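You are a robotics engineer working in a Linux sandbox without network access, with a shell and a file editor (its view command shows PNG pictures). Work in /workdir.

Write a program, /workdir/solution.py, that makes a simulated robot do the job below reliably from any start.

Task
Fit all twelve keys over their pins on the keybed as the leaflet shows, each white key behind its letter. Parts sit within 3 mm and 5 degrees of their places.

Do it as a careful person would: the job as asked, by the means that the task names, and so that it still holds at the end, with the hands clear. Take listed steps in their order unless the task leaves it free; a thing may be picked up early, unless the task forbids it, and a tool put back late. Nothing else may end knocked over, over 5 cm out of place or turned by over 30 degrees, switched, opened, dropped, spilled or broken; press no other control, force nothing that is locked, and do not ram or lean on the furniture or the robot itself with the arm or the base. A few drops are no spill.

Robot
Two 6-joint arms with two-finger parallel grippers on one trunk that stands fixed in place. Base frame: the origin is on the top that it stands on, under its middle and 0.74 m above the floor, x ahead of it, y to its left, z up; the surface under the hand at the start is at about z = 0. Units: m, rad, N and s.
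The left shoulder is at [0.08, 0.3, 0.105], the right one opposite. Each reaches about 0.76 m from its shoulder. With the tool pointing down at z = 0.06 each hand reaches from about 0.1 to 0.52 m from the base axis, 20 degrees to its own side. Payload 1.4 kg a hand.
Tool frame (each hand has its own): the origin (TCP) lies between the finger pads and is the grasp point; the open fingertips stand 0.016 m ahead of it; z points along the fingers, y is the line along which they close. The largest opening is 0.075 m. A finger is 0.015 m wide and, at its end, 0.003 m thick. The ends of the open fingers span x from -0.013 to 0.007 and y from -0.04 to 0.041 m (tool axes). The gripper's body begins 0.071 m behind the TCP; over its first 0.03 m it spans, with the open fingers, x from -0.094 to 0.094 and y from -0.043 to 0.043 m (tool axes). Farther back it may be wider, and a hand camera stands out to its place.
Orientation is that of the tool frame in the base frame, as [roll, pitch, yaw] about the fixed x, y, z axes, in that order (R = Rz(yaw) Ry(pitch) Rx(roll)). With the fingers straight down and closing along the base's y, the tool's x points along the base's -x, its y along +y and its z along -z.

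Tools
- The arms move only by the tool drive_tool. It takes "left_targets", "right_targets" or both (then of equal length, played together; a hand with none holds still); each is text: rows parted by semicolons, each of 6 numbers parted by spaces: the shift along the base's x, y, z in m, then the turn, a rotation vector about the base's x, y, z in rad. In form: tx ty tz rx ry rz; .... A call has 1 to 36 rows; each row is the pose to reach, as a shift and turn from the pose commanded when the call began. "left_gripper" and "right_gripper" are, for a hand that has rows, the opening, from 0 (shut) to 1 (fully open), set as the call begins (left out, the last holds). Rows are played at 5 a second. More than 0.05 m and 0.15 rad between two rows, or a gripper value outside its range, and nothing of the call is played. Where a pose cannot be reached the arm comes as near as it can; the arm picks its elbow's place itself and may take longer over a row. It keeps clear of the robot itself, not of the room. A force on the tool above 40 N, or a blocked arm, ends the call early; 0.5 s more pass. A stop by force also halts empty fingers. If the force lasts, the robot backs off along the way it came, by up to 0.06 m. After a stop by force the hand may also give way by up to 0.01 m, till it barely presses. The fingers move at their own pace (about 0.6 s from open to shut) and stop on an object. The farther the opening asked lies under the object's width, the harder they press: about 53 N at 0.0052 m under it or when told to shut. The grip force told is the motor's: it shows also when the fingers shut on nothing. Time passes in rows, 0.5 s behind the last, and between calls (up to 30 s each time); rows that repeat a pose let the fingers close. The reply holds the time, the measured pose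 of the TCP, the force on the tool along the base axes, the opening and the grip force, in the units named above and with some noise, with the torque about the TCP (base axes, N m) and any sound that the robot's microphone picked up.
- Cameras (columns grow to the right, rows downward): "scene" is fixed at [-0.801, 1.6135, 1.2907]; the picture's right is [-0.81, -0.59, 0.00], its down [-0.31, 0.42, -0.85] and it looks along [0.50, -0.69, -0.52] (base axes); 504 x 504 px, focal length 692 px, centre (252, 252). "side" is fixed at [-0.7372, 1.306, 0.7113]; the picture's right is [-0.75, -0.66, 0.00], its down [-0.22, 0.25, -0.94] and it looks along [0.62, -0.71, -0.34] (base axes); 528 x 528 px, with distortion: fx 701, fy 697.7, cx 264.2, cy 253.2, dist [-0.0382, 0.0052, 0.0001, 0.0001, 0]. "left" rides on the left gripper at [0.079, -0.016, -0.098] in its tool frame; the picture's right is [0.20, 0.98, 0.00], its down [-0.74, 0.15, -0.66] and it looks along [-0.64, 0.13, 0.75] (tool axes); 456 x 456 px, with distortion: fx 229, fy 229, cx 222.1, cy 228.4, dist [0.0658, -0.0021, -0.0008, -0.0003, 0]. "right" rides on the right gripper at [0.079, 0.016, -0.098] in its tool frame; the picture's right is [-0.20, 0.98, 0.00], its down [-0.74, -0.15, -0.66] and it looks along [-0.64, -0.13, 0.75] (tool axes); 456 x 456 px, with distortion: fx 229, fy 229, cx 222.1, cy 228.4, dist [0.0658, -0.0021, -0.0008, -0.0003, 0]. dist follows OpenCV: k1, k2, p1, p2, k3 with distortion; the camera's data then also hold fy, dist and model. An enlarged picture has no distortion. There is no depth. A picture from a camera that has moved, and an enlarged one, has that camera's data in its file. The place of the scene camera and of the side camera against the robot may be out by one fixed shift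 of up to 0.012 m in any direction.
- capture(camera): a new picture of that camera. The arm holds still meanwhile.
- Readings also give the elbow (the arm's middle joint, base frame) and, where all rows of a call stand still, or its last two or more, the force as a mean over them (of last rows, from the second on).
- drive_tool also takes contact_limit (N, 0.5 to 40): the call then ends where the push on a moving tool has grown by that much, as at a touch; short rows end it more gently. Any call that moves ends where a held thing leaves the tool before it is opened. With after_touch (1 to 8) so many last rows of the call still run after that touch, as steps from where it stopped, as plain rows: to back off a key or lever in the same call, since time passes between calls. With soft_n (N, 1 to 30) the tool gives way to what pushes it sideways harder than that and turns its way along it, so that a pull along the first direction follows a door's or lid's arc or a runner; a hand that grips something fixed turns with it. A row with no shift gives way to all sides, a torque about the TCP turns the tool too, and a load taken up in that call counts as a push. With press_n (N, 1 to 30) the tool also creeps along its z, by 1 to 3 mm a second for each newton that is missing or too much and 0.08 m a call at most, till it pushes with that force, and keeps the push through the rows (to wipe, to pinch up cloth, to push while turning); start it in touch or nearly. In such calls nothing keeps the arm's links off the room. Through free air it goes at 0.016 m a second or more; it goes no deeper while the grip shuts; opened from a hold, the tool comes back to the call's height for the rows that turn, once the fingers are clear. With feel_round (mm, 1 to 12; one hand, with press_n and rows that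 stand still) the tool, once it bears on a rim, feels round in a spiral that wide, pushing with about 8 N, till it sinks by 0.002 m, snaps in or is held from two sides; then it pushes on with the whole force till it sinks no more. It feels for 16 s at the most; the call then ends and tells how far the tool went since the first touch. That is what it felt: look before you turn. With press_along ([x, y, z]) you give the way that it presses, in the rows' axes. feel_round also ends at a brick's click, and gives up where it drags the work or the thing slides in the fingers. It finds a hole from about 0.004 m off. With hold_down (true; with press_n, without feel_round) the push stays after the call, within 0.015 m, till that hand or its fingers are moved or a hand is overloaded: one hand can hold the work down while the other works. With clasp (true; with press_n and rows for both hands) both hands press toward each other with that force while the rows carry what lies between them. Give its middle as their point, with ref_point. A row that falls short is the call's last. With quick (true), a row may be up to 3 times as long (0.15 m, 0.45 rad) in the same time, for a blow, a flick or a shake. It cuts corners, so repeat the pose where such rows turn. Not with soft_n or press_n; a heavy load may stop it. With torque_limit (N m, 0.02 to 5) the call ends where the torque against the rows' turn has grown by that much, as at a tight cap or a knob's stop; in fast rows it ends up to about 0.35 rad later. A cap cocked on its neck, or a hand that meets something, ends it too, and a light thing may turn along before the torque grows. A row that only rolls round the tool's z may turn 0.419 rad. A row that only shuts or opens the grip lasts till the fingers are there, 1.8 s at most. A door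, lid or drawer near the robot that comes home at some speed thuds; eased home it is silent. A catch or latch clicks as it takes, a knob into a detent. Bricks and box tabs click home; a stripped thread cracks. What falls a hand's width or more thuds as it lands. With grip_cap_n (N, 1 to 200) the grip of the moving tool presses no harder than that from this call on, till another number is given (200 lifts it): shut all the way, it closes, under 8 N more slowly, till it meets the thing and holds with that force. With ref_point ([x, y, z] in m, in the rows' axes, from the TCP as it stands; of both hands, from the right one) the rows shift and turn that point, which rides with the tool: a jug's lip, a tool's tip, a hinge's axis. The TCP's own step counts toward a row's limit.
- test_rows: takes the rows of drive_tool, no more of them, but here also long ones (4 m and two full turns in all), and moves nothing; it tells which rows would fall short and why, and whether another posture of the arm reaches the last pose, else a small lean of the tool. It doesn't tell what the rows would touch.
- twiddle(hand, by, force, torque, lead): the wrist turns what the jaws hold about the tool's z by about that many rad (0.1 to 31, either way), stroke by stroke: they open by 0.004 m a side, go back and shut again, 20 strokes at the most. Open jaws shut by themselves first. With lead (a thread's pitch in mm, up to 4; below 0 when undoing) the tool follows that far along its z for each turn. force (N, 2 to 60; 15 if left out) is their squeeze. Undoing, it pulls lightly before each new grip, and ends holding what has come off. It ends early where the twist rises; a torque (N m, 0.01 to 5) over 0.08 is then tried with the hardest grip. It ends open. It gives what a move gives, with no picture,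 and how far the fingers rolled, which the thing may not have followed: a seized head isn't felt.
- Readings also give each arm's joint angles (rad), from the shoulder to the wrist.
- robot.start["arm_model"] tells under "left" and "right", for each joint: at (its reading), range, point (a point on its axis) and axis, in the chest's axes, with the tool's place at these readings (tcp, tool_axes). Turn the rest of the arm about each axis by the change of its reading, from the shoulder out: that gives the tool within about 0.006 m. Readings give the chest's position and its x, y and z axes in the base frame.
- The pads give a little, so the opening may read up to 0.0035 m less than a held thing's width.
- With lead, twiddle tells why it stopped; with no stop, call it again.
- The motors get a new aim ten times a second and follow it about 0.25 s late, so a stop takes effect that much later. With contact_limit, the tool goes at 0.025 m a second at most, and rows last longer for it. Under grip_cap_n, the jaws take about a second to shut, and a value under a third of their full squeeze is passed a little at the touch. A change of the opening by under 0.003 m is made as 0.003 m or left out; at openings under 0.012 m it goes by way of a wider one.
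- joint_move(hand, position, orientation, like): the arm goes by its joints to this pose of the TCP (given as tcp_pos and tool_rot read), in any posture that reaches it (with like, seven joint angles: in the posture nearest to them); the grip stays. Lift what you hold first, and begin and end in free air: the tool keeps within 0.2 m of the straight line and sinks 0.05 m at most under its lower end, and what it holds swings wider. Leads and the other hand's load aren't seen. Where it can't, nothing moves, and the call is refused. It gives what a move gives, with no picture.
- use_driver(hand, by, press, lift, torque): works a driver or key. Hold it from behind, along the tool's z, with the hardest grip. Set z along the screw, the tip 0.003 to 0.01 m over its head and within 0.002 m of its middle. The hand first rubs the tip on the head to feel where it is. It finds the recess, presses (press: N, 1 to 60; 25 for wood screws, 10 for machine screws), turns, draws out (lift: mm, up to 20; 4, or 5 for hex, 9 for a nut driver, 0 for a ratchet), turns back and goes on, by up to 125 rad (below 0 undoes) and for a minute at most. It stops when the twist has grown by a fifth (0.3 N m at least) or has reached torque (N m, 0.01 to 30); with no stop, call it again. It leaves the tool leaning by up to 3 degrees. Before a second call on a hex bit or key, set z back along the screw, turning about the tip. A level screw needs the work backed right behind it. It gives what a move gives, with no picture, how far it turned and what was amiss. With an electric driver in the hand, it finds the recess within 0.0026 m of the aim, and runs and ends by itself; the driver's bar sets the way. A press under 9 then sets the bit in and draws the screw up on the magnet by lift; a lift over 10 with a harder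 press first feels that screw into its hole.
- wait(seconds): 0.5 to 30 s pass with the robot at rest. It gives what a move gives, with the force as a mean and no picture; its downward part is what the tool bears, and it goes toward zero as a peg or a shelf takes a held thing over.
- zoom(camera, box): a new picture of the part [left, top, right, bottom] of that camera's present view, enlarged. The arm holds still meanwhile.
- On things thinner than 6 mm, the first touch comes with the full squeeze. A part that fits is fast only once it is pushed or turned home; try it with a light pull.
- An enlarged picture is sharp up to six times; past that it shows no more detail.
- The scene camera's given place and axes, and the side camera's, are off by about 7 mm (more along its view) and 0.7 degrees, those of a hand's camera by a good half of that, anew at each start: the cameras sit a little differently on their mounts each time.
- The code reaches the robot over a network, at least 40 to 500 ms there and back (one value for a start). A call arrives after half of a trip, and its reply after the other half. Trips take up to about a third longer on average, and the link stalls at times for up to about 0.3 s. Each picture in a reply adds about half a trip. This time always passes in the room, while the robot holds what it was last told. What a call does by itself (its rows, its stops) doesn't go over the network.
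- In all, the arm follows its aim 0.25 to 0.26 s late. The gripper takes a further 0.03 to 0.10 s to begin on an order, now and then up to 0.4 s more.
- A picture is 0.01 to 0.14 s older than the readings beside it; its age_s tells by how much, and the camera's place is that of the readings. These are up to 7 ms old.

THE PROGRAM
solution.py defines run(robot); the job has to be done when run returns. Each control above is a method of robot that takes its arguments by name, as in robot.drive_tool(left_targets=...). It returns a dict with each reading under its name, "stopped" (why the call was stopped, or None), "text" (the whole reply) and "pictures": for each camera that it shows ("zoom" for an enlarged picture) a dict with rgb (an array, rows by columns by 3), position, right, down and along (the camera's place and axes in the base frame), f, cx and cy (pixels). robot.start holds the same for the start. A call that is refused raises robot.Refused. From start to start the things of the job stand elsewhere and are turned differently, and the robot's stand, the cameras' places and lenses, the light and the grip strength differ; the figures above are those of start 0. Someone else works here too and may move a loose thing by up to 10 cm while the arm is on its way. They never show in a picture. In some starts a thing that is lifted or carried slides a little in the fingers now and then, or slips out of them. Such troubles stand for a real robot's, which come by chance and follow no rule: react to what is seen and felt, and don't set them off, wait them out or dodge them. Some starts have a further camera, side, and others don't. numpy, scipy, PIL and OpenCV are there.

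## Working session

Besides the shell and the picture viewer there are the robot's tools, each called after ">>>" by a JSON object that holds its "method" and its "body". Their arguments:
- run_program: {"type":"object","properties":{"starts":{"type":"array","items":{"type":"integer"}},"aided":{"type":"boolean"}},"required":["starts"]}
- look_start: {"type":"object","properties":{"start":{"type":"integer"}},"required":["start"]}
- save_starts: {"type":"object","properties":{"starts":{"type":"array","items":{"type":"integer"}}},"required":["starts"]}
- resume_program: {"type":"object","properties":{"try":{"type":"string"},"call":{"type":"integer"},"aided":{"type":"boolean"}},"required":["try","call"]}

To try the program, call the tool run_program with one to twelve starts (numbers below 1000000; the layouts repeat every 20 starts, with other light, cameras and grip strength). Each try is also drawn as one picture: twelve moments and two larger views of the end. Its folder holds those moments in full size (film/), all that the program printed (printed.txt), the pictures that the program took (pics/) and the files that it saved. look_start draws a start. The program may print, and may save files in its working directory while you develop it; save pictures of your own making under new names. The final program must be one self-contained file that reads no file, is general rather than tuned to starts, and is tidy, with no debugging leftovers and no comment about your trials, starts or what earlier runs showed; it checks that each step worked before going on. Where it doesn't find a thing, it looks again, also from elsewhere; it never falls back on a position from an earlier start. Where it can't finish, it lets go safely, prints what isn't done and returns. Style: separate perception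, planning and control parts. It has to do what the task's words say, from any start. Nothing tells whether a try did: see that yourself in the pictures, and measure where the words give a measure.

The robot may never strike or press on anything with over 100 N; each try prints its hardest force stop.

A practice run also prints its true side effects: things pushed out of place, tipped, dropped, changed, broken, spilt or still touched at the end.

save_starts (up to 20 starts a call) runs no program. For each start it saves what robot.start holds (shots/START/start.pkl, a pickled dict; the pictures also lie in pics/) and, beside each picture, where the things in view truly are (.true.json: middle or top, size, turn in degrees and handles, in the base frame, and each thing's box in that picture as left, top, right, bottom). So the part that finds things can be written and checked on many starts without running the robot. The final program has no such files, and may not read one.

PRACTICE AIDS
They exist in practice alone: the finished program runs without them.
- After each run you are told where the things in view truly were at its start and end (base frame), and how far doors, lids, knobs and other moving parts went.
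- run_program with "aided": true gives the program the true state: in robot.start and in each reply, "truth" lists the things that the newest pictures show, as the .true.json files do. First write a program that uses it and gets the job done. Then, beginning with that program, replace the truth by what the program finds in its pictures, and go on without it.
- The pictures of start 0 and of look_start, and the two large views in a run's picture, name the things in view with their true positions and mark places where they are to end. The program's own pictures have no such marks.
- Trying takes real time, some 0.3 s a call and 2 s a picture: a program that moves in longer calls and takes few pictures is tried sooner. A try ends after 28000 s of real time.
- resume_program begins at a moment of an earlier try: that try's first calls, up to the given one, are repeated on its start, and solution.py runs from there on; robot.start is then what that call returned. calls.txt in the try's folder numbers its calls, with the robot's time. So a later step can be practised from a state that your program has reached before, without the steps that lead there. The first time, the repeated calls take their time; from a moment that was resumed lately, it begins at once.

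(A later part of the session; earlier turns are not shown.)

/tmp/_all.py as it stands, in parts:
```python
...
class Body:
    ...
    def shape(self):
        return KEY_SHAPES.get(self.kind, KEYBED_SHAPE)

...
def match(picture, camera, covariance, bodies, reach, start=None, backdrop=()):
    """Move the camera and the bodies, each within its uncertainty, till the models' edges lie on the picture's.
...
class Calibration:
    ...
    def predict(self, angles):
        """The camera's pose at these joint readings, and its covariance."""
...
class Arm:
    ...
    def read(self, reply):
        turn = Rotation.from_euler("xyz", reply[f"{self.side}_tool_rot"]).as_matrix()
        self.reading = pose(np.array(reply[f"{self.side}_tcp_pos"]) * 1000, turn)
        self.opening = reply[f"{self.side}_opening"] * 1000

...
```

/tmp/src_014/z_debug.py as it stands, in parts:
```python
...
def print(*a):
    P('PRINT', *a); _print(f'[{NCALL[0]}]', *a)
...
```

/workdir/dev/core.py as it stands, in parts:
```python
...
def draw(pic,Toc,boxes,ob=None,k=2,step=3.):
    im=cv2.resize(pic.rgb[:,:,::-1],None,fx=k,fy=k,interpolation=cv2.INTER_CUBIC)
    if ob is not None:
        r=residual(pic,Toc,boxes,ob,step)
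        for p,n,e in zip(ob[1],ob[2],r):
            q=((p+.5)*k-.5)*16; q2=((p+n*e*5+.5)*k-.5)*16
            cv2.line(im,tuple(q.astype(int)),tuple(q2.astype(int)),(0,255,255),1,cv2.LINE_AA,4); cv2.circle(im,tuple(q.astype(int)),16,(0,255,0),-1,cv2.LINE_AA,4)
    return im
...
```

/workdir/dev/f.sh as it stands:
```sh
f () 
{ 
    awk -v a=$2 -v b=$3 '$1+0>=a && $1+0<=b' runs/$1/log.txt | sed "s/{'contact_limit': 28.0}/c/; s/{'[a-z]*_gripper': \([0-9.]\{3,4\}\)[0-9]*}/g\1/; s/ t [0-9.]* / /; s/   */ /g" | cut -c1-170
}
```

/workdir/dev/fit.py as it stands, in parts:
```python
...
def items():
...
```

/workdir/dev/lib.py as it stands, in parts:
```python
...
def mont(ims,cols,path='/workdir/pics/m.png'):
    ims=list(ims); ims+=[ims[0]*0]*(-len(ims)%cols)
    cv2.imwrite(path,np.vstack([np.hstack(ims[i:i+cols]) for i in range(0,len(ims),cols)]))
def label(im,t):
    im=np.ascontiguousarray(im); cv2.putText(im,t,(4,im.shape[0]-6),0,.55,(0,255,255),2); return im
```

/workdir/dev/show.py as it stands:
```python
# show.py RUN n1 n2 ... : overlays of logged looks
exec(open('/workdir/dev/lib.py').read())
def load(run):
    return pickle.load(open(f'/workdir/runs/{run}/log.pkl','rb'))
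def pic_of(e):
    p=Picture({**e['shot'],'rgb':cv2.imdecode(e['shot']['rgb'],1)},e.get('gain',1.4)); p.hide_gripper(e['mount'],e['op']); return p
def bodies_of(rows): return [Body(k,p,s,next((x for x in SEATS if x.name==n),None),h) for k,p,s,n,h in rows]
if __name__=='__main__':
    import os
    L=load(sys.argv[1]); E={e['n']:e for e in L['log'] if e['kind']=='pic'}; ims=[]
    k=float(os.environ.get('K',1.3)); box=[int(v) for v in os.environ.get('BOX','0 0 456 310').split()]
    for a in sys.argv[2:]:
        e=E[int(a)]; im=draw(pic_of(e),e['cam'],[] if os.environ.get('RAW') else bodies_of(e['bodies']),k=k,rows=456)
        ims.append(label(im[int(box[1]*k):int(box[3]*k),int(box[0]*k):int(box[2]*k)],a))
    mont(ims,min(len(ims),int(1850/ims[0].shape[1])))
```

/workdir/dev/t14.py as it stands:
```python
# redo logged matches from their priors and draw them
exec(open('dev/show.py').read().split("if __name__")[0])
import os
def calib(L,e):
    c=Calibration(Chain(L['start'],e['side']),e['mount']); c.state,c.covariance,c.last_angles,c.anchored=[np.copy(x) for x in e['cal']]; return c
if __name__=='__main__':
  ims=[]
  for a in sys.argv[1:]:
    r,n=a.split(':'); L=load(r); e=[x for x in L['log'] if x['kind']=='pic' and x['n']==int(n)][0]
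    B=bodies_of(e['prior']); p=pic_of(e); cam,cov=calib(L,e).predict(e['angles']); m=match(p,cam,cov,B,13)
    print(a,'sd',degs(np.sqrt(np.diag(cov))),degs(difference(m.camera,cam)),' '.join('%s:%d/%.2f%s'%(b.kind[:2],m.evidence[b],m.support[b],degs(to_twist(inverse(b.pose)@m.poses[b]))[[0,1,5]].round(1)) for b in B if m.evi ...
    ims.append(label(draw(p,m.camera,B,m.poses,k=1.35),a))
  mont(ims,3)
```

View /workdir/pics/m1.png

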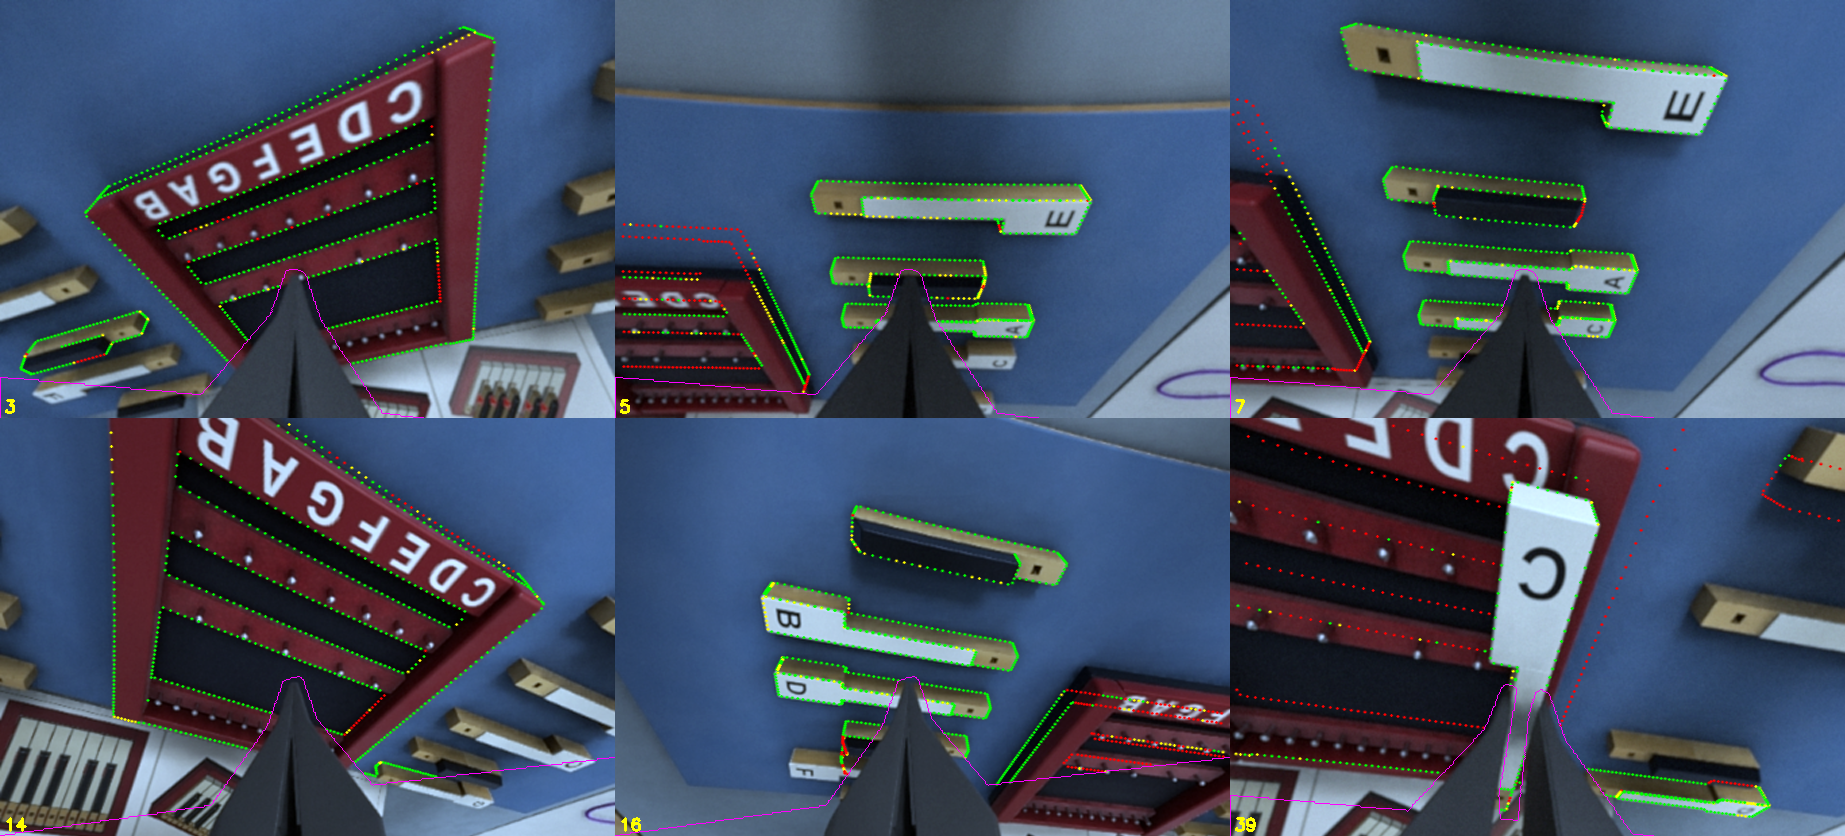

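View /workdir/pics/m.png

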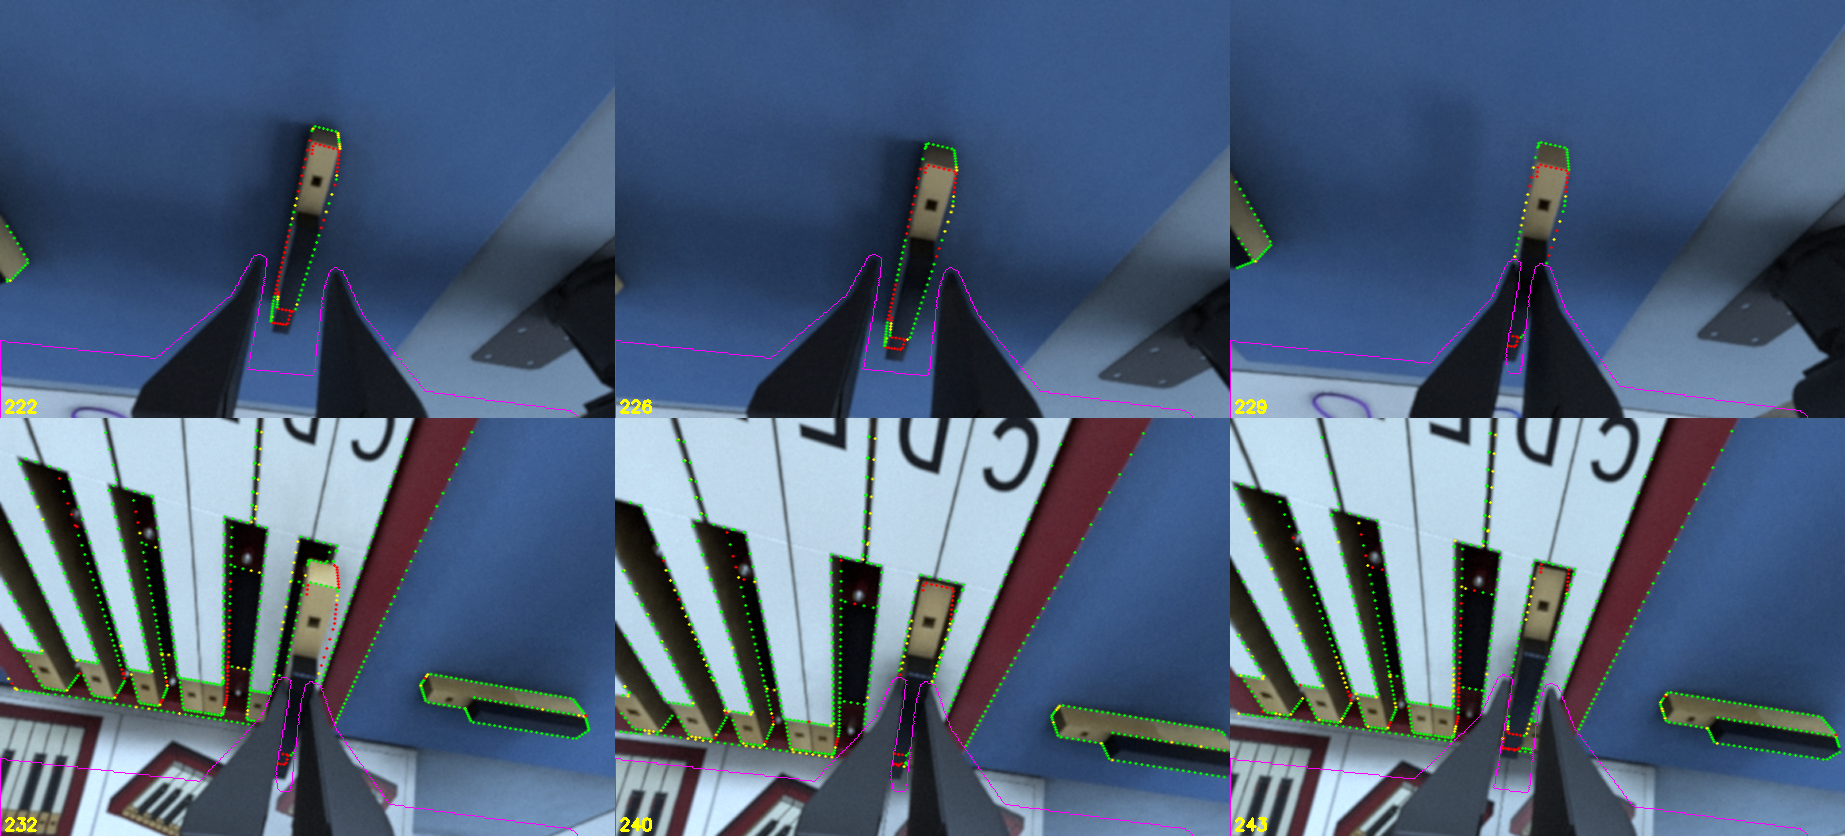

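```bash
cd /workdir && source dev/f.sh; f 015_start23 262 283 | grep -v drive | cut -c1-150; grep -E "GONE|\+bl" runs/015_start23/log.txt | cut -c1-170; echo; f 015_start20 56 112 | grep -v drive | cut -c1-150
```

```text
 262 look r 1.7s (-0.2 -0.8 -0.4 0.1 -0.2 -0.1) ke:327/0.87 bl:106/0.97 
 265 look r 1.9s (-0.5 -0.5 0.1 0.1 -0.2 -0.1) ke:621/0.99 *bl:61/0.96 hand (-54.3 -0.4 -15.3 -0.4 26.4 0.0)
 265 LAY_DOWN right (202 -132 0)
 268 look r 1.8s (-2.5 0.8 -3.7 -0.0 -0.1 0.0) ke:689/0.89 *bl:62/0.91 hand (-54.4 -0.4 -15.3 -0.4 26.3 0.1)
 269 RELEASE right 26
 272 look r 4.1s (-0.2 1.2 -0.6 -0.1 0.0 0.0) ke:635/0.89 B:140/0.63 GONE ['black'] 
 272 VIEW left [370.97210942 311.72034558 0. ] 0.0
 276 look l 1.9s (-0.1 -0.7 1.2 -0.2 -0.1 -0.1) ke:191/0.99 C:43/0.97 
 276 VIEW left [270.99126447 309.76314256 0. ] 0.0
 278 look l 2.4s (-0.7 -0.3 -0.3 -0.1 -0.2 -0.4) ke:303/0.99 C:106/0.97 
 278 VIEW left [470.95295436 313.6775486 0. ] 0.0
 280 look l 2.0s (1.2 -0.5 -0.2 0.0 0.1 0.3) ke:41/0.98 
 280 VIEW right [ 380.36668391 -168.18771017 0. ] 0.0
 283 look r 2.8s (2.7 1.2 2.3 -0.0 -0.0 -0.2) ke:483/0.99 A:84/0.97 G:58/0.97 B:110/0.97 F:28/0.92 +bl:126/0.99 
 283 PICK right black(394 -152 16) (48 0 38)
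   3   look l 3.6s (0.4 1.4 -0.5 -1.1 -0.5 -0.2) ke:530/1.00 +bl:113/0.99  
   5   look l 3.7s (-6.3 -1.4 0.9 -0.5 -0.3 -0.3) ke:202/0.99 +E:211/0.99 +bl:138/0.99 +A:178/0.99  
   7   look l 9.3s (1.1 -0.1 0.2 0.1 0.1 0.2) ke:176/0.99 E:41/0.95 bl:111/0.99 A:206/0.99 +C:189/0.99 +bl:70/0.95  
  16   look r 3.3s (3.7 -1.5 2.6 0.1 -0.1 0.1) ke:320/0.99 bl:64/0.72 +B:220/0.99 +bl:103/0.99 +D:176/0.99  
  20   look r 5.8s (0.3 1.8 1.2 -0.0 -0.0 -0.0) ke:173/0.99 bl:104/0.99 D:152/0.99 +F:212/0.99 +bl:89/0.94  
  48   look r 2.5s (0.2 -0.5 -0.4 0.1 0.1 0.1) D:219/0.96 GONE ['black'] 
 119   look r 2.2s (-0.3 1.2 -0.2 0.0 -0.1 0.2) ke:115/0.97 F:220/0.93 GONE ['black'] 
 272   look r 4.1s (-0.2 1.2 -0.6 -0.1 0.0 0.0) ke:635/0.89 B:140/0.63 GONE ['black'] 
 283   look r 2.8s (2.7 1.2 2.3 -0.0 -0.0 -0.2) ke:483/0.99 A:84/0.97 G:58/0.97 B:110/0.97 F:28/0.92 +bl:126/0.99  
 301   look l 2.9s (-1.3 0.0 -2.8 0.2 -0.0 -0.2) ke:411/0.92 GONE ['black'] 

 56 look r 1.4s (-0.5 1.2 0.2 -0.1 0.0 -0.0) D:217/0.99 
 58 look r 1.4s (-0.4 -0.3 0.7 -0.1 0.1 0.0) D:199/0.89 
 61 look r 1.3s (-0.9 1.6 -0.1 0.1 0.1 0.3) *D:108/0.90 hand (-72.0 0.2 -17.5 -0.1 7.9 -0.0)
 61 LAY_DOWN right (224 -0 0)
 64 look r 1.7s (-2.7 -1.5 -0.8 0.0 -0.3 -0.7) ke:257/0.99 *D:107/0.98 hand (-72.1 0.1 -17.6 -0.1 7.9 -0.0)
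 65 RELEASE right 26
 68 look r 1.8s (-0.7 0.0 -0.1 0.1 -0.0 0.2) ke:220/0.99 D:218/0.69 
 70 PICK left D(305 -21 10) (69 0 26)
 72 look l 2.2s (1.0 0.1 -1.7 0.4 -0.2 -0.1) ke:319/0.98 D:214/0.73 
 74 look l 2.1s (-0.3 -0.2 -0.1 0.1 -0.1 -0.0) ke:148/0.92 D:215/0.61 
 76 look l 1.5s (0.3 -0.1 0.3 0.1 0.1 0.0) ke:140/0.97 D:218/0.54 
 76 PRINT Key D: the key isn't where it was.
 76 RECOVER
 76 VIEW right [305.513792 -20.02850091 9.81316328] 0.0
 80 look r 4.1s (0.3 1.3 0.5 -0.5 -0.0 0.0) ke:480/0.98 bl:26/0.91 C:76/0.99 B:90/0.99 F:153/0.98 +bl:117/0.84 GONE ['black'] 
 80 VIEW right [305.513792 -20.02850091 9.81316328] 0.9
 82 look r 4.0s (-0.8 -1.4 0.5 -0.3 -0.0 -0.0) ke:269/1.00 B:68/0.97 bl:51/0.98 F:48/0.98 bl:66/0.91 
 82 VIEW right [305.513792 -20.02850091 9.81316328] -0.9
 84 look r 3.5s (0.8 -0.6 -0.0 0.3 -0.3 0.2) ke:490/0.98 C:21/0.95 B:181/0.99 bl:104/0.80 F:174/0.99 bl:88/0.98 
 84 VIEW left [366.7895235 361.38439546 0. ] 0.0
 87 look l 2.0s (0.5 -0.1 2.1 -1.0 -0.0 -0.1) ke:120/0.99 bl:74/0.99 bl:66/0.98 bl:34/0.83 A:210/0.98 G:153/0.99 
 87 VIEW left [266.80792361 359.46614555 0. ] 0.0
 89 look l 2.6s (-1.0 0.2 -0.4 -0.2 -0.2 -0.2) ke:162/0.92 bl:35/0.97 bl:55/0.96 E:197/0.99 bl:112/0.99 A:206/0.99 G:101/0.98 
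 89 VIEW left [466.7711234 363.30264537 0. ] 0.0
 91 look l 1.8s (1.4 -0.1 0.2 0.3 0.3 0.1) bl:104/0.99 bl:26/0.75 G:205/0.99 
 91 VIEW right [ 375.99712308 -118.52728403 0. ] 0.0
 94 look r 2.2s (2.4 -0.2 1.4 0.2 -0.1 -0.3) ke:243/1.00 B:30/0.96 F:200/0.98 +bl:68/0.90 GONE ['black'] 
 94 VIEW right [ 276.01552318 -120.44553394 0. ] 0.0
 96 look r 2.0s (0.6 0.6 -0.0 -0.2 0.4 0.1) ke:226/0.91 B:223/0.98 bl:104/0.95 F:176/0.99 bl:66/0.98 +D:206/0.81 
 97 PICK left D(306 -11 10) (69 0 26)
 99 look l 1.8s (-1.1 -1.4 -1.3 0.7 -0.5 -0.0) ke:376/0.98 D:151/0.78 
 101 look l 1.4s (0.2 -0.1 -0.2 0.1 -0.1 0.0) ke:342/0.97 D:219/0.72 
 103 look l 1.8s (-0.4 -0.1 -0.0 0.1 0.0 -0.0) ke:141/0.92 D:215/0.46 
 103 PRINT Key D: the key isn't where it was.
 103 RECOVER
 103 VIEW right [305.7531079 -19.93077296 9.81744647] 0.0
 107 look r 2.5s (-0.7 0.3 -0.9 -0.1 -0.3 -0.0) ke:475/1.00 bl:28/0.92 C:77/0.99 B:86/0.98 F:148/0.98 +bl:109/0.77 GONE ['black'] 
 107 VIEW right [305.7531079 -19.93077296 9.81744647] 0.9
 109 look r 2.0s (-0.6 -0.6 0.9 -0.3 -0.0 -0.1) ke:266/0.99 B:68/0.94 bl:49/0.98 F:51/0.98 bl:65/0.87 
 109 VIEW right [305.7531079 -19.93077296 9.81744647] -0.9
 111 look r 1.9s (-0.3 -0.4 0.0 0.2 -0.3 0.4) ke:498/0.99 C:24/0.96 B:182/0.99 bl:99/0.80 F:173/0.99 bl:89/0.98 
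 111 VIEW left [366.7895235 361.38439546 0. ] 0.0
```

```bash
cd /workdir && K=1.35 python dev/show.py 015_start20 64 68 76 80 84 96 && cp pics/m.png pics/m1.png && K=1.35 python dev/show.py 015_start23 16 20 48 119 268 272; source dev/f.sh; f 015_start20 64 68
```

```text
 64 look r 1.7s (-2.7 -1.5 -0.8 0.0 -0.3 -0.7) ke:257/0.99 *D:107/0.98 hand (-72.1 0.1 -17.6 -0.1 7.9 -0.0)
 65 drive r 12 (2.5 1.8 -42.5 0.0 0.3 0.7) c F (-1 -0 4) op 11.4 
 65 RELEASE right 26
 66 drive r 4 (0.0 0.0 0.0 0.0 0.0 0.0) g0.34 F (-1 0 0) op 26.4 
 67 drive r 6 (-0.2 0.2 32.3 -0.3 0.2 0.1) F (-1 -0 -1) op 26.4 
 68 look r 1.8s (-0.7 0.0 -0.1 0.1 -0.0 0.2) ke:220/0.99 D:218/0.69 
```

View /workdir/pics/m1.png

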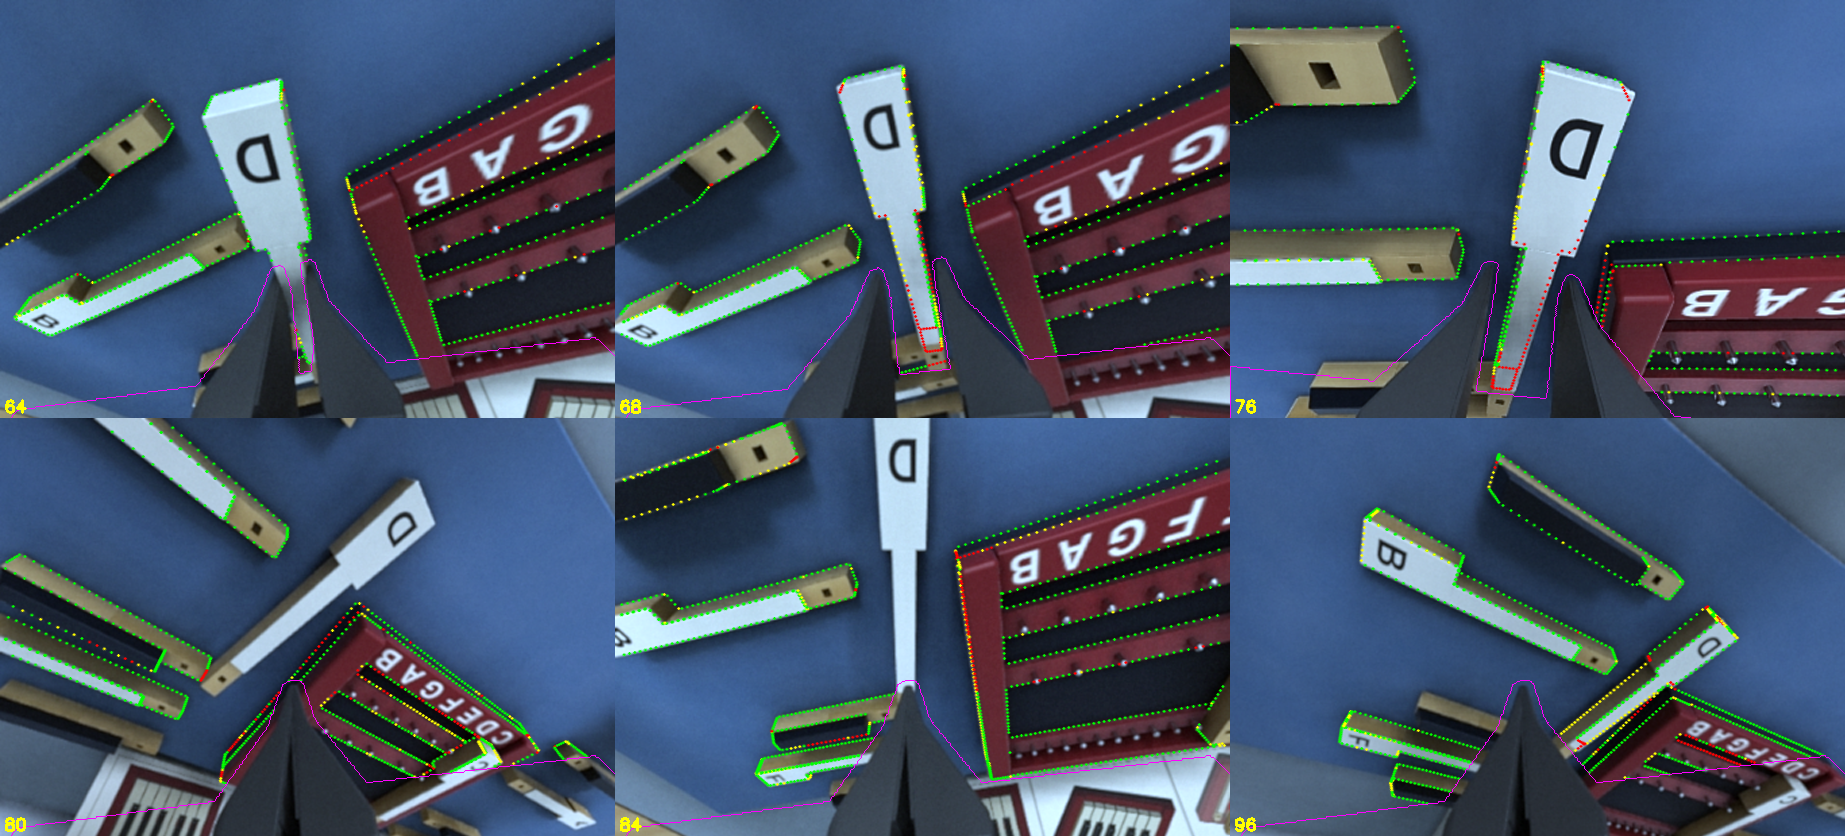

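View /workdir/pics/m.png

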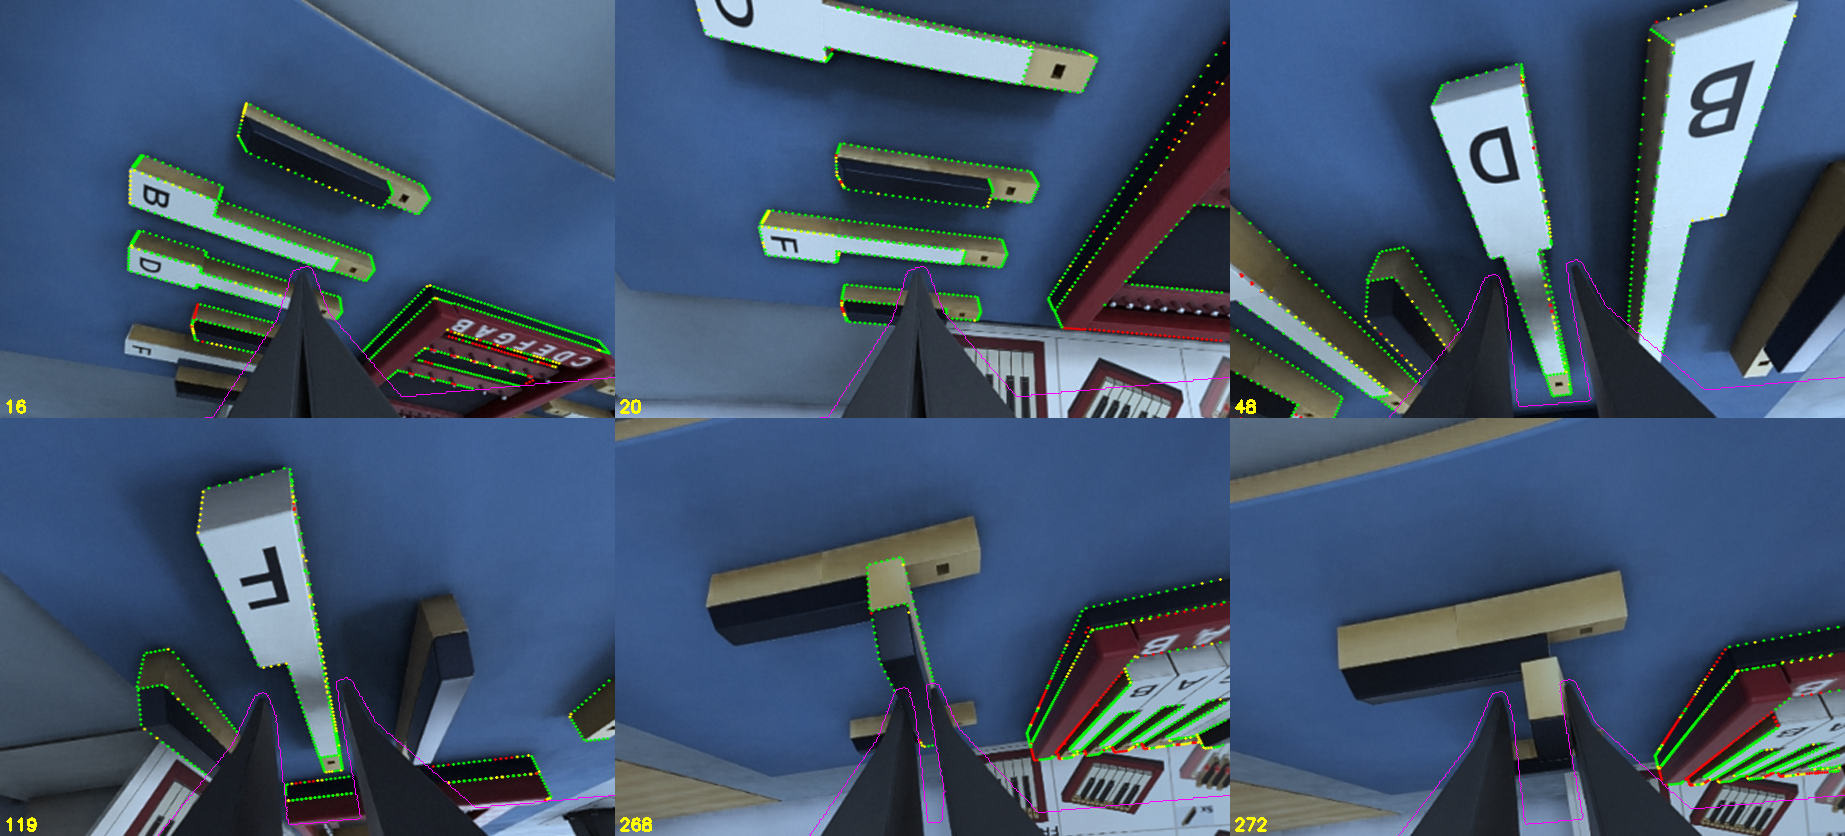

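```bash
cd /workdir && source dev/f.sh; f 015_start21 262 265; f 015_start21 293 300 | grep -v drive; f 015_start24 222 224;  K=3 BOX="150 90 350 310" python dev/show.py 015_start21 265 296 298; cp pics/m.png pics/m1.png; cat > dev/stats.py <<'E'
import re,sys,numpy as np,collections
ke=[];pk=collections.defaultdict(list);held=collections.defaultdict(list);holes=collections.defaultdict(list)
for r in sys.argv[1:]:
    mode=None;cur=None
    for l in open(f'/workdir/runs/{r}/log.txt'):
        w=l.split()
        if len(w)<2: continue
        if w[1]=='PICK': mode='pick'; kind=w[3].split('(')[0][:2]; cur=[]; pk[kind=='bl'].append((cur,r,w[0]))
        elif w[1] in('INSERT','LAY_DOWN','RECOVER','VIEW'): mode=w[1]
        if w[1]=='CHECK': ck=w[3][:2]=='bl'
        if w[1]=='holes': holes[ck].append(([float(x) for x in re.findall(r'-?\d+\.\d+',l)],r,w[0]))
        if w[1]=='look':
            for s,k,e,v in re.findall(r'([*+]?)(\w+):(\d+)/([\d.]+)',l):
                if k=='ke': ke.append((int(e),float(v),r,w[0]))
                elif s=='*': held[k=='bl',mode].append(float(v))
                elif mode=='pick' and k==kind: cur.append(float(v))
for lo,hi in((20,50),(50,100),(100,200),(200,400),(400,2000)):
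    v=sorted((x[1],x[2][4:],x[3]) for x in ke if lo<=x[0]<hi); print('keybed',lo,len(v),np.percentile([x[0] for x in v],(1,5,50)).round(2),v[:3])
for k,v in pk.items():
    q=sorted((max(c),r[4:],n) for c,r,n in v if c); print('pick best',k,len(q),q[:8])
for k,v in held.items(): print('held',k,len(v),np.percentile(v,(0,2,10,50)).round(2))
for k,v in holes.items():
    a=np.array([x[0] for x in v]); print('holes',k,a.mean(0).round(2),a.std(0).round(2),[(x[1][4:],x[2]) for x in v if np.abs(x[0]).max()>1.5])
E
python dev/stats.py $(ls runs | grep -E '^01[345]' | grep -v 015_start13)
```

```text
 262 look l 2.9s (0.3 0.4 0.5 0.1 0.1 -0.1) ke:606/0.97 *bl:44/0.95 hand (-54.6 -0.3 -31.8 0.3 8.8 0.2)
 262 at (-0.2 -0.2 1.0) (-0.2 -0.2 1.2)
 262 RELEASE left 18.0
 263 drive l 4 (0.0 0.0 0.0 0.0 0.0 0.0) g0.24 F (2 -2 1) op 18.1 
 264 drive l 4 (-0.4 0.0 18.6 -0.0 -0.0 0.0) F (-1 1 -2) op 18.1 
 264 CHECK left black(417 81 38)
 265 look l 1.6s (0.4 -0.4 -0.1 0.1 0.0 -0.1) ke:721/0.98 bl:69/0.90 
 265 holes off (-0.72 0.58 2.05) (-0.74 0.03 0.28)
 265 PRINT Key D sharp doesn't sit right.
 265 FILL F sharp
 294 look l 1.8s (0.4 -0.4 0.0 -0.1 -0.1 0.1) ke:574/0.97 *bl:69/0.98 hand (-54.9 -0.5 -29.6 -0.2 8.8 0.2)
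 294 INSERT left F sharp
 296 look l 2.8s (-1.1 -0.8 0.8 0.1 0.0 -0.1) ke:747/0.97 F:24/0.55 *bl:55/0.92 hand (-58.1 -0.9 -23.6 -0.4 15.8 -0.1)
 296 PRINT slid black (-4.6 -0.6 3.0 -3.9 -1.1 -7.5)
 296 at (-6.8 -2.6 30.5) (-7.5 -2.7 19.8)
 296 ALIGN left (359 39 22) 23.0 (353 36 55)
 298 look l 3.0s (0.8 1.8 0.4 -0.0 0.0 0.1) ke:744/0.96 *bl:54/0.91 hand (-54.7 -0.4 -30.1 -0.6 8.6 0.2)
 298 PRINT slid black (4.4 0.6 -4.0 5.1 0.9 6.8)
 298 at (4.7 3.9 21.8) (4.1 4.3 31.8)
 300 look l 2.0s (-0.2 -1.8 0.4 0.1 -0.1 -0.1) ke:728/0.97 F:26/0.50 *bl:59/0.96 hand (-54.8 -0.4 -30.1 -0.6 8.6 0.2)
 300 at (0.0 -2.6 22.9) (-0.0 -2.9 23.8)
 222 drive l 4 (0.0 0.0 0.0 0.0 0.0 0.0) g0.24 F (0 -0 0) op 18.2 
 223 drive l 4 (-0.1 -0.0 20.9 -0.0 -0.0 -0.0) F (-2 0 -2) op 18.2 
 223 CHECK left black(417 125 38)
 224 look l 1.3s (0.3 -0.2 0.1 0.1 -0.0 0.0) ke:711/0.98 bl:63/0.92 
 224 holes off (-0.71 0.27 2.34) (-0.73 0.24 0.54)
 224 PRINT Key C sharp doesn't sit right.
 224 FILL D sharp
 224 PICK left black(451 287 16) (48 0 38)Traceback (most recent call last):
  File "/workdir/dev/stats.py", line 11, in <module>
    if w[1]=='holes': holes[ck].append(([float(x) for x in re.findall(r'-?\d+\.\d+',l)],r,w[0]))
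                            ^^
NameError: name 'ck' is not defined. Did you mean: 'pk'?
```

View /workdir/pics/m1.png

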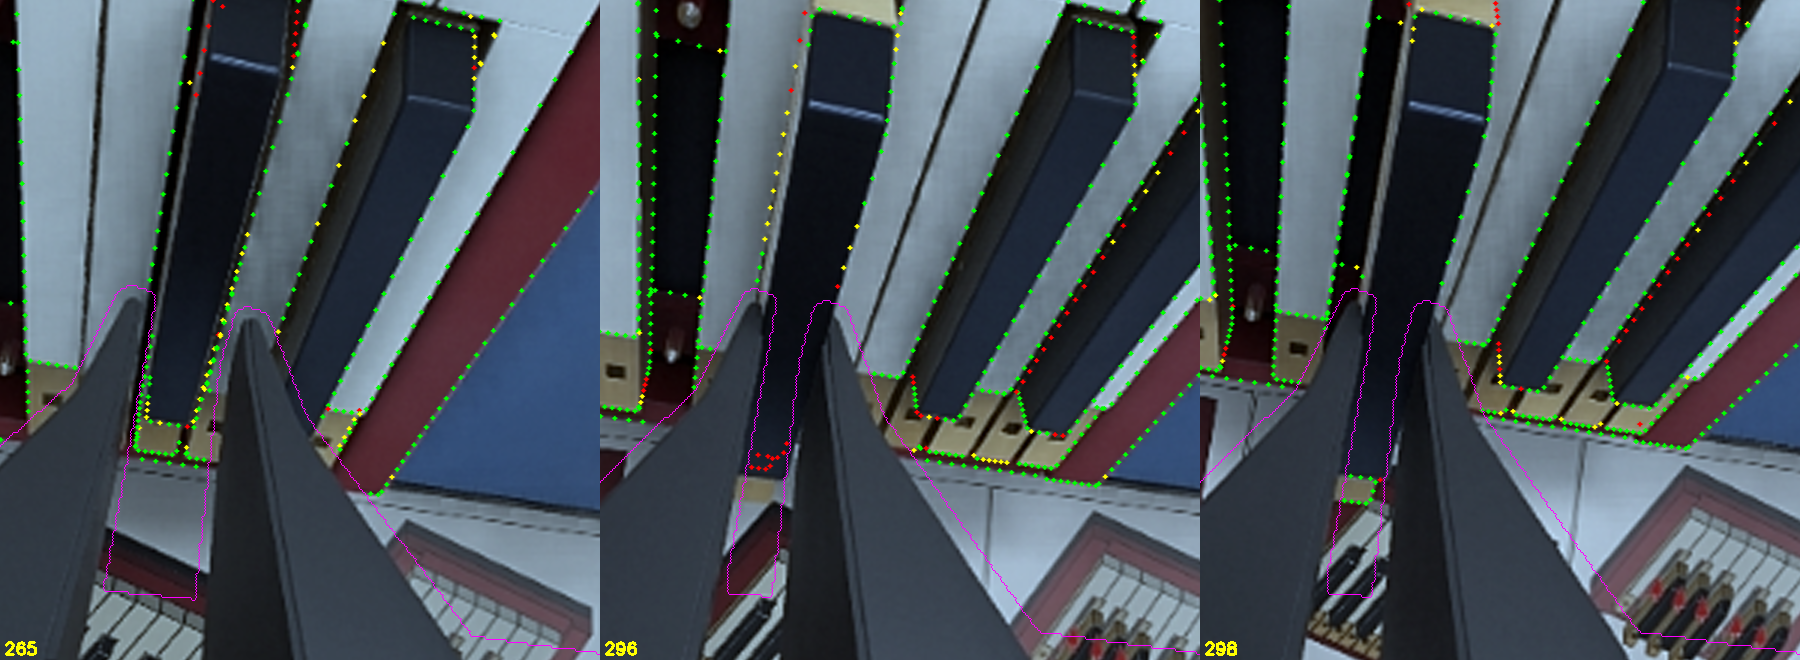

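```bash
cd /workdir && sed -i "s/mode=None;cur=None/mode=None;cur=None;ck=None/" dev/stats.py && python dev/stats.py $(ls runs | grep -E '^01[45]' | grep -v 015_start13); python dev/t14.py 015_start21:296 015_start15:120 015_start15:122 015_start6:35 015_start15:146 015_start15:255;  grep -h -A1 -B3 "PRINT slid" runs/015_start{6,15}/log.txt | grep -E "look|slid" | cut -c1-150
```

```text
keybed 20 134 [0.24 0.5  0.88] [(0.21, 'start12', '85'), (0.21, 'start16', '92'), (0.3, 'start24', '88')]
keybed 50 134 [0.75 0.79 0.96] [(0.17, 'start12', '90'), (0.75, 'start11', '136'), (0.75, 'start14', '127')]
keybed 100 265 [0.72 0.75 0.97] [(0.15, 'start16', '99'), (0.69, 'start17', '115'), (0.7, 'start16', '209')]
keybed 200 400 [0.68 0.81 0.97] [(0.41, 'start20', '50'), (0.51, 'start12', '56'), (0.61, 'start21', '339')]
keybed 400 984 [0.81 0.87 0.96] [(0.74, 'start17', '326'), (0.77, 'start19', '346'), (0.78, 'start15', '327')]
pick best False 123 [(0.73, 'start20', '70'), (0.76, 'start20', '124'), (0.77, 'start20', '151'), (0.78, 'start20', '97'), (0.87, 'start13', '64'), (0.91, 'start14', '92'), (0.92, 'start18', '130'), (0.92, 'start6', '116')]
pick best True 76 [(0.75, 'start6', '220'), (0.89, 'start17', '200'), (0.9, 'start14', '255'), (0.9, 'start21', '287'), (0.93, 'start17', '220'), (0.93, 'start6', '243'), (0.94, 'start14', '229'), (0.94, 'start14', '296')]
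held (False, 'pick') 118 [0.73 0.82 0.9  0.99]
held (False, 'INSERT') 549 [0.61 0.86 0.92 0.98]
held (False, 'LAY_DOWN') 18 [0.92 0.94 0.98 0.99]
held (True, 'pick') 76 [0.68 0.88 0.95 0.98]
held (True, 'INSERT') 342 [0.19 0.75 0.9  0.98]
held (True, 'LAY_DOWN') 14 [0.91 0.92 0.96 0.98]
holes False [ 0.07  0.01 -0.27  0.07  0.11 -0.04] [0.3  0.32 0.39 0.3  0.34 0.3 ] []
holes True [-0.33  0.07  0.69 -0.33  0.04 -0.07] [0.2  0.32 0.62 0.2  0.37 0.39] [('start20', '329'), ('start21', '241'), ('start21', '265'), ('start24', '224'), ('start6', '243')]
015_start21:296 sd [1.32 1.32 1.22 0.25 0.25 0.25] [-0.99 -1.46 -0.57  0.24  0.06 -0.05] ke:747/0.97[ 0. -0.  0.] bl:76/0.92[-0.2  0.4  0. ] E:38/0.95[-0.1 -0.2 -0.1] A:133/0.98[0.1 0.1 0. ] C:48/0.96[-0.1 -0.1  0. ] bl:46/0.98[ 0.2  0.  -0. ] G:55/0.93[-0.  -0.  -0.1] B:137/0.95[-0.4 -0.4 -0. ] D:58/0.97[-0.1  0.3 -0. ] F:24/0.55[-0.1  0.2  0. ] bl:22/0.95[4.5 1.9 0.4] bl:59/0.50[-0.1  0.1  0. ]
015_start15:120 sd [1.54 1.61 1.44 0.27 0.27 0.28] [ 0.49  0.47 -2.33 -0.27 -0.01  0.1 ] ke:589/0.94[-0. -0.  0.] E:47/0.97[ 0.1  0.  -0.1] C:154/0.76[ 0.   0.3 -0. ] bl:25/0.96[-0.2 -0.1  0.2] G:71/0.98[ 0.1  0.4 -0. ] D:138/0.98[ 0.2 -0.2  0. ] bl:122/0.99[2.2 0.4 0.3] F:110/0.75[-0.   0.1  0.1]
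015_start15:122 sd [1.19 1.22 1.1  0.23 0.23 0.23] [ 0.22  0.18 -0.93 -0.16  0.01  0.09] ke:609/0.97[-0. -0.  0.] E:65/0.98[ 0.4 -0.1 -0. ] C:158/0.88[-0.   0.3 -0. ] G:57/0.98[ 0.   0.9 -0.4] D:148/0.98[ 0.2 -0.1  0. ] bl:122/0.97[ 0.2  0.2 -0. ] F:92/0.76[-0.  0. -0.]
015_start6:35 sd [1.54 1.52 1.37 0.28 0.28 0.28] [-0.38 -0.42 -0.45  0.39 -0.37  0.3 ] ke:237/0.96[-0. -0. -0.] A:68/0.95[-0.8  0.7  0.1] bl:117/0.89[-1.   1.4 -0. ] G:229/0.98[-1.4  1.2  0.2] C:72/0.58[-0.1  0.1 -0.2]
015_start15:146 sd [1.39 1.39 1.27 0.26 0.26 0.26] [ 0.19 -0.78 -1.02  0.41 -0.19  0.2 ] ke:570/0.96[ 0. -0.  0.] E:31/0.83[ 0. -0. -0.] C:139/0.90[-0.2  0.2  0. ] bl:57/0.98[-0.2  2.3  0.2] D:114/0.94[ 0. -0. -0.] F:54/0.98[-0.3  0.1 -0. ] bl:44/0.98[-1.3 -0.6 -0.4] G:80/0.76[-0.1  0.4 -0.2]
015_start15:255 sd [1.39 1.37 1.24 0.26 0.26 0.26] [-0.77 -0.34 -0.03 -0.05  0.02  0.11] ke:602/0.96[0. 0. 0.] A:106/0.86[ 0.1 -0.1 -0.1] G:100/0.89[ 0.1 -0.1 -0.1] B:118/0.98[-0.1 -0.   0. ] bl:38/0.93[-0.9  0.  -0.1] F:71/0.96[-0.1  0.2  0.1] bl:31/0.94[0.5 0.2 0.9] bl:62/0.55[-0.1 -0.1  0. ]
  35   look l 2.8s (-0.6 -1.4 -0.8 0.6 -0.2 0.2) ke:237/0.96 *C:81/0.98  hand (-71.4 -5.2 -22.3 -0.1 8.0 0.1)
  35 PRINT slid C (-0.0 0.1 -3.2 -0.0 0.1 -3.1)
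 120   look r 2.2s (2.1 1.2 -2.5 -0.2 0.1 0.3) ke:589/0.94 *F:89/0.87  hand (-73.4 -4.4 -5.0 -0.5 20.5 -0.1)
 120 PRINT slid F (-1.8 0.6 1.6 -1.8 0.3 0.7)
 122   look r 2.1s (-0.5 0.4 0.1 -0.1 0.1 -0.0) ke:609/0.97 *F:112/0.90  hand (-72.4 -5.2 -7.0 -0.6 20.1 0.2)
 122 PRINT slid F (1.6 -0.7 -1.4 1.6 -0.1 -0.6)
 146   look l 1.8s (0.9 -0.9 -1.9 0.4 0.0 0.3) ke:570/0.96 *G:79/0.97  hand (-71.7 -1.1 -26.2 0.3 1.8 -0.2)
 146 PRINT slid G (0.1 0.5 -2.8 0.2 -0.2 -1.2)
 255   look r 2.2s (0.1 -0.2 -0.3 0.0 0.1 0.1) ke:602/0.96 *bl:65/0.98  hand (-54.4 -0.0 -30.6 0.4 9.6 0.2)
 255 PRINT slid black (-0.1 -0.3 -2.5 -0.1 -0.3 -3.3)
```

```bash
cd /workdir && cat > dev/t21.py <<'E'
# zoomed view of the plain match of a logged look, with hits as the matcher counts them
exec(open('dev/t14.py').read().split("if __name__=='__main__':\n  ims")[0])
ims=[]; k=float(os.environ.get('K',3)); box=[int(v) for v in os.environ.get('BOX','150 40 300 310').split()]
for a in sys.argv[1:]:
    r,n=a.split(':'); L=load(r); e=[x for x in L['log'] if x['kind']=='pic' and x['n']==int(n)][0]
    B=bodies_of(e['prior']); p=pic_of(e); cam,cov=calib(L,e).predict(e['angles']); m=match(p,cam,cov,B,13)
    im=draw(p,m.camera,B,m.poses,k=k,rows=456); ims.append(label(im[int(box[1]*k):int(box[3]*k),int(box[0]*k):int(box[2]*k)],a[4:]))
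mont(ims,min(len(ims),int(1850/ims[0].shape[1])))
E
python dev/t21.py 015_start21:294 015_start21:296 015_start21:298 015_start15:255; cp pics/m.png pics/m1.png; K=1.35 BOX="0 0 456 310" python dev/t21.py 014_start12:90 014_start16:99 014_start20:50 014_start12:56 015_start21:339 014_start12:85
```

```text
(no output)
```

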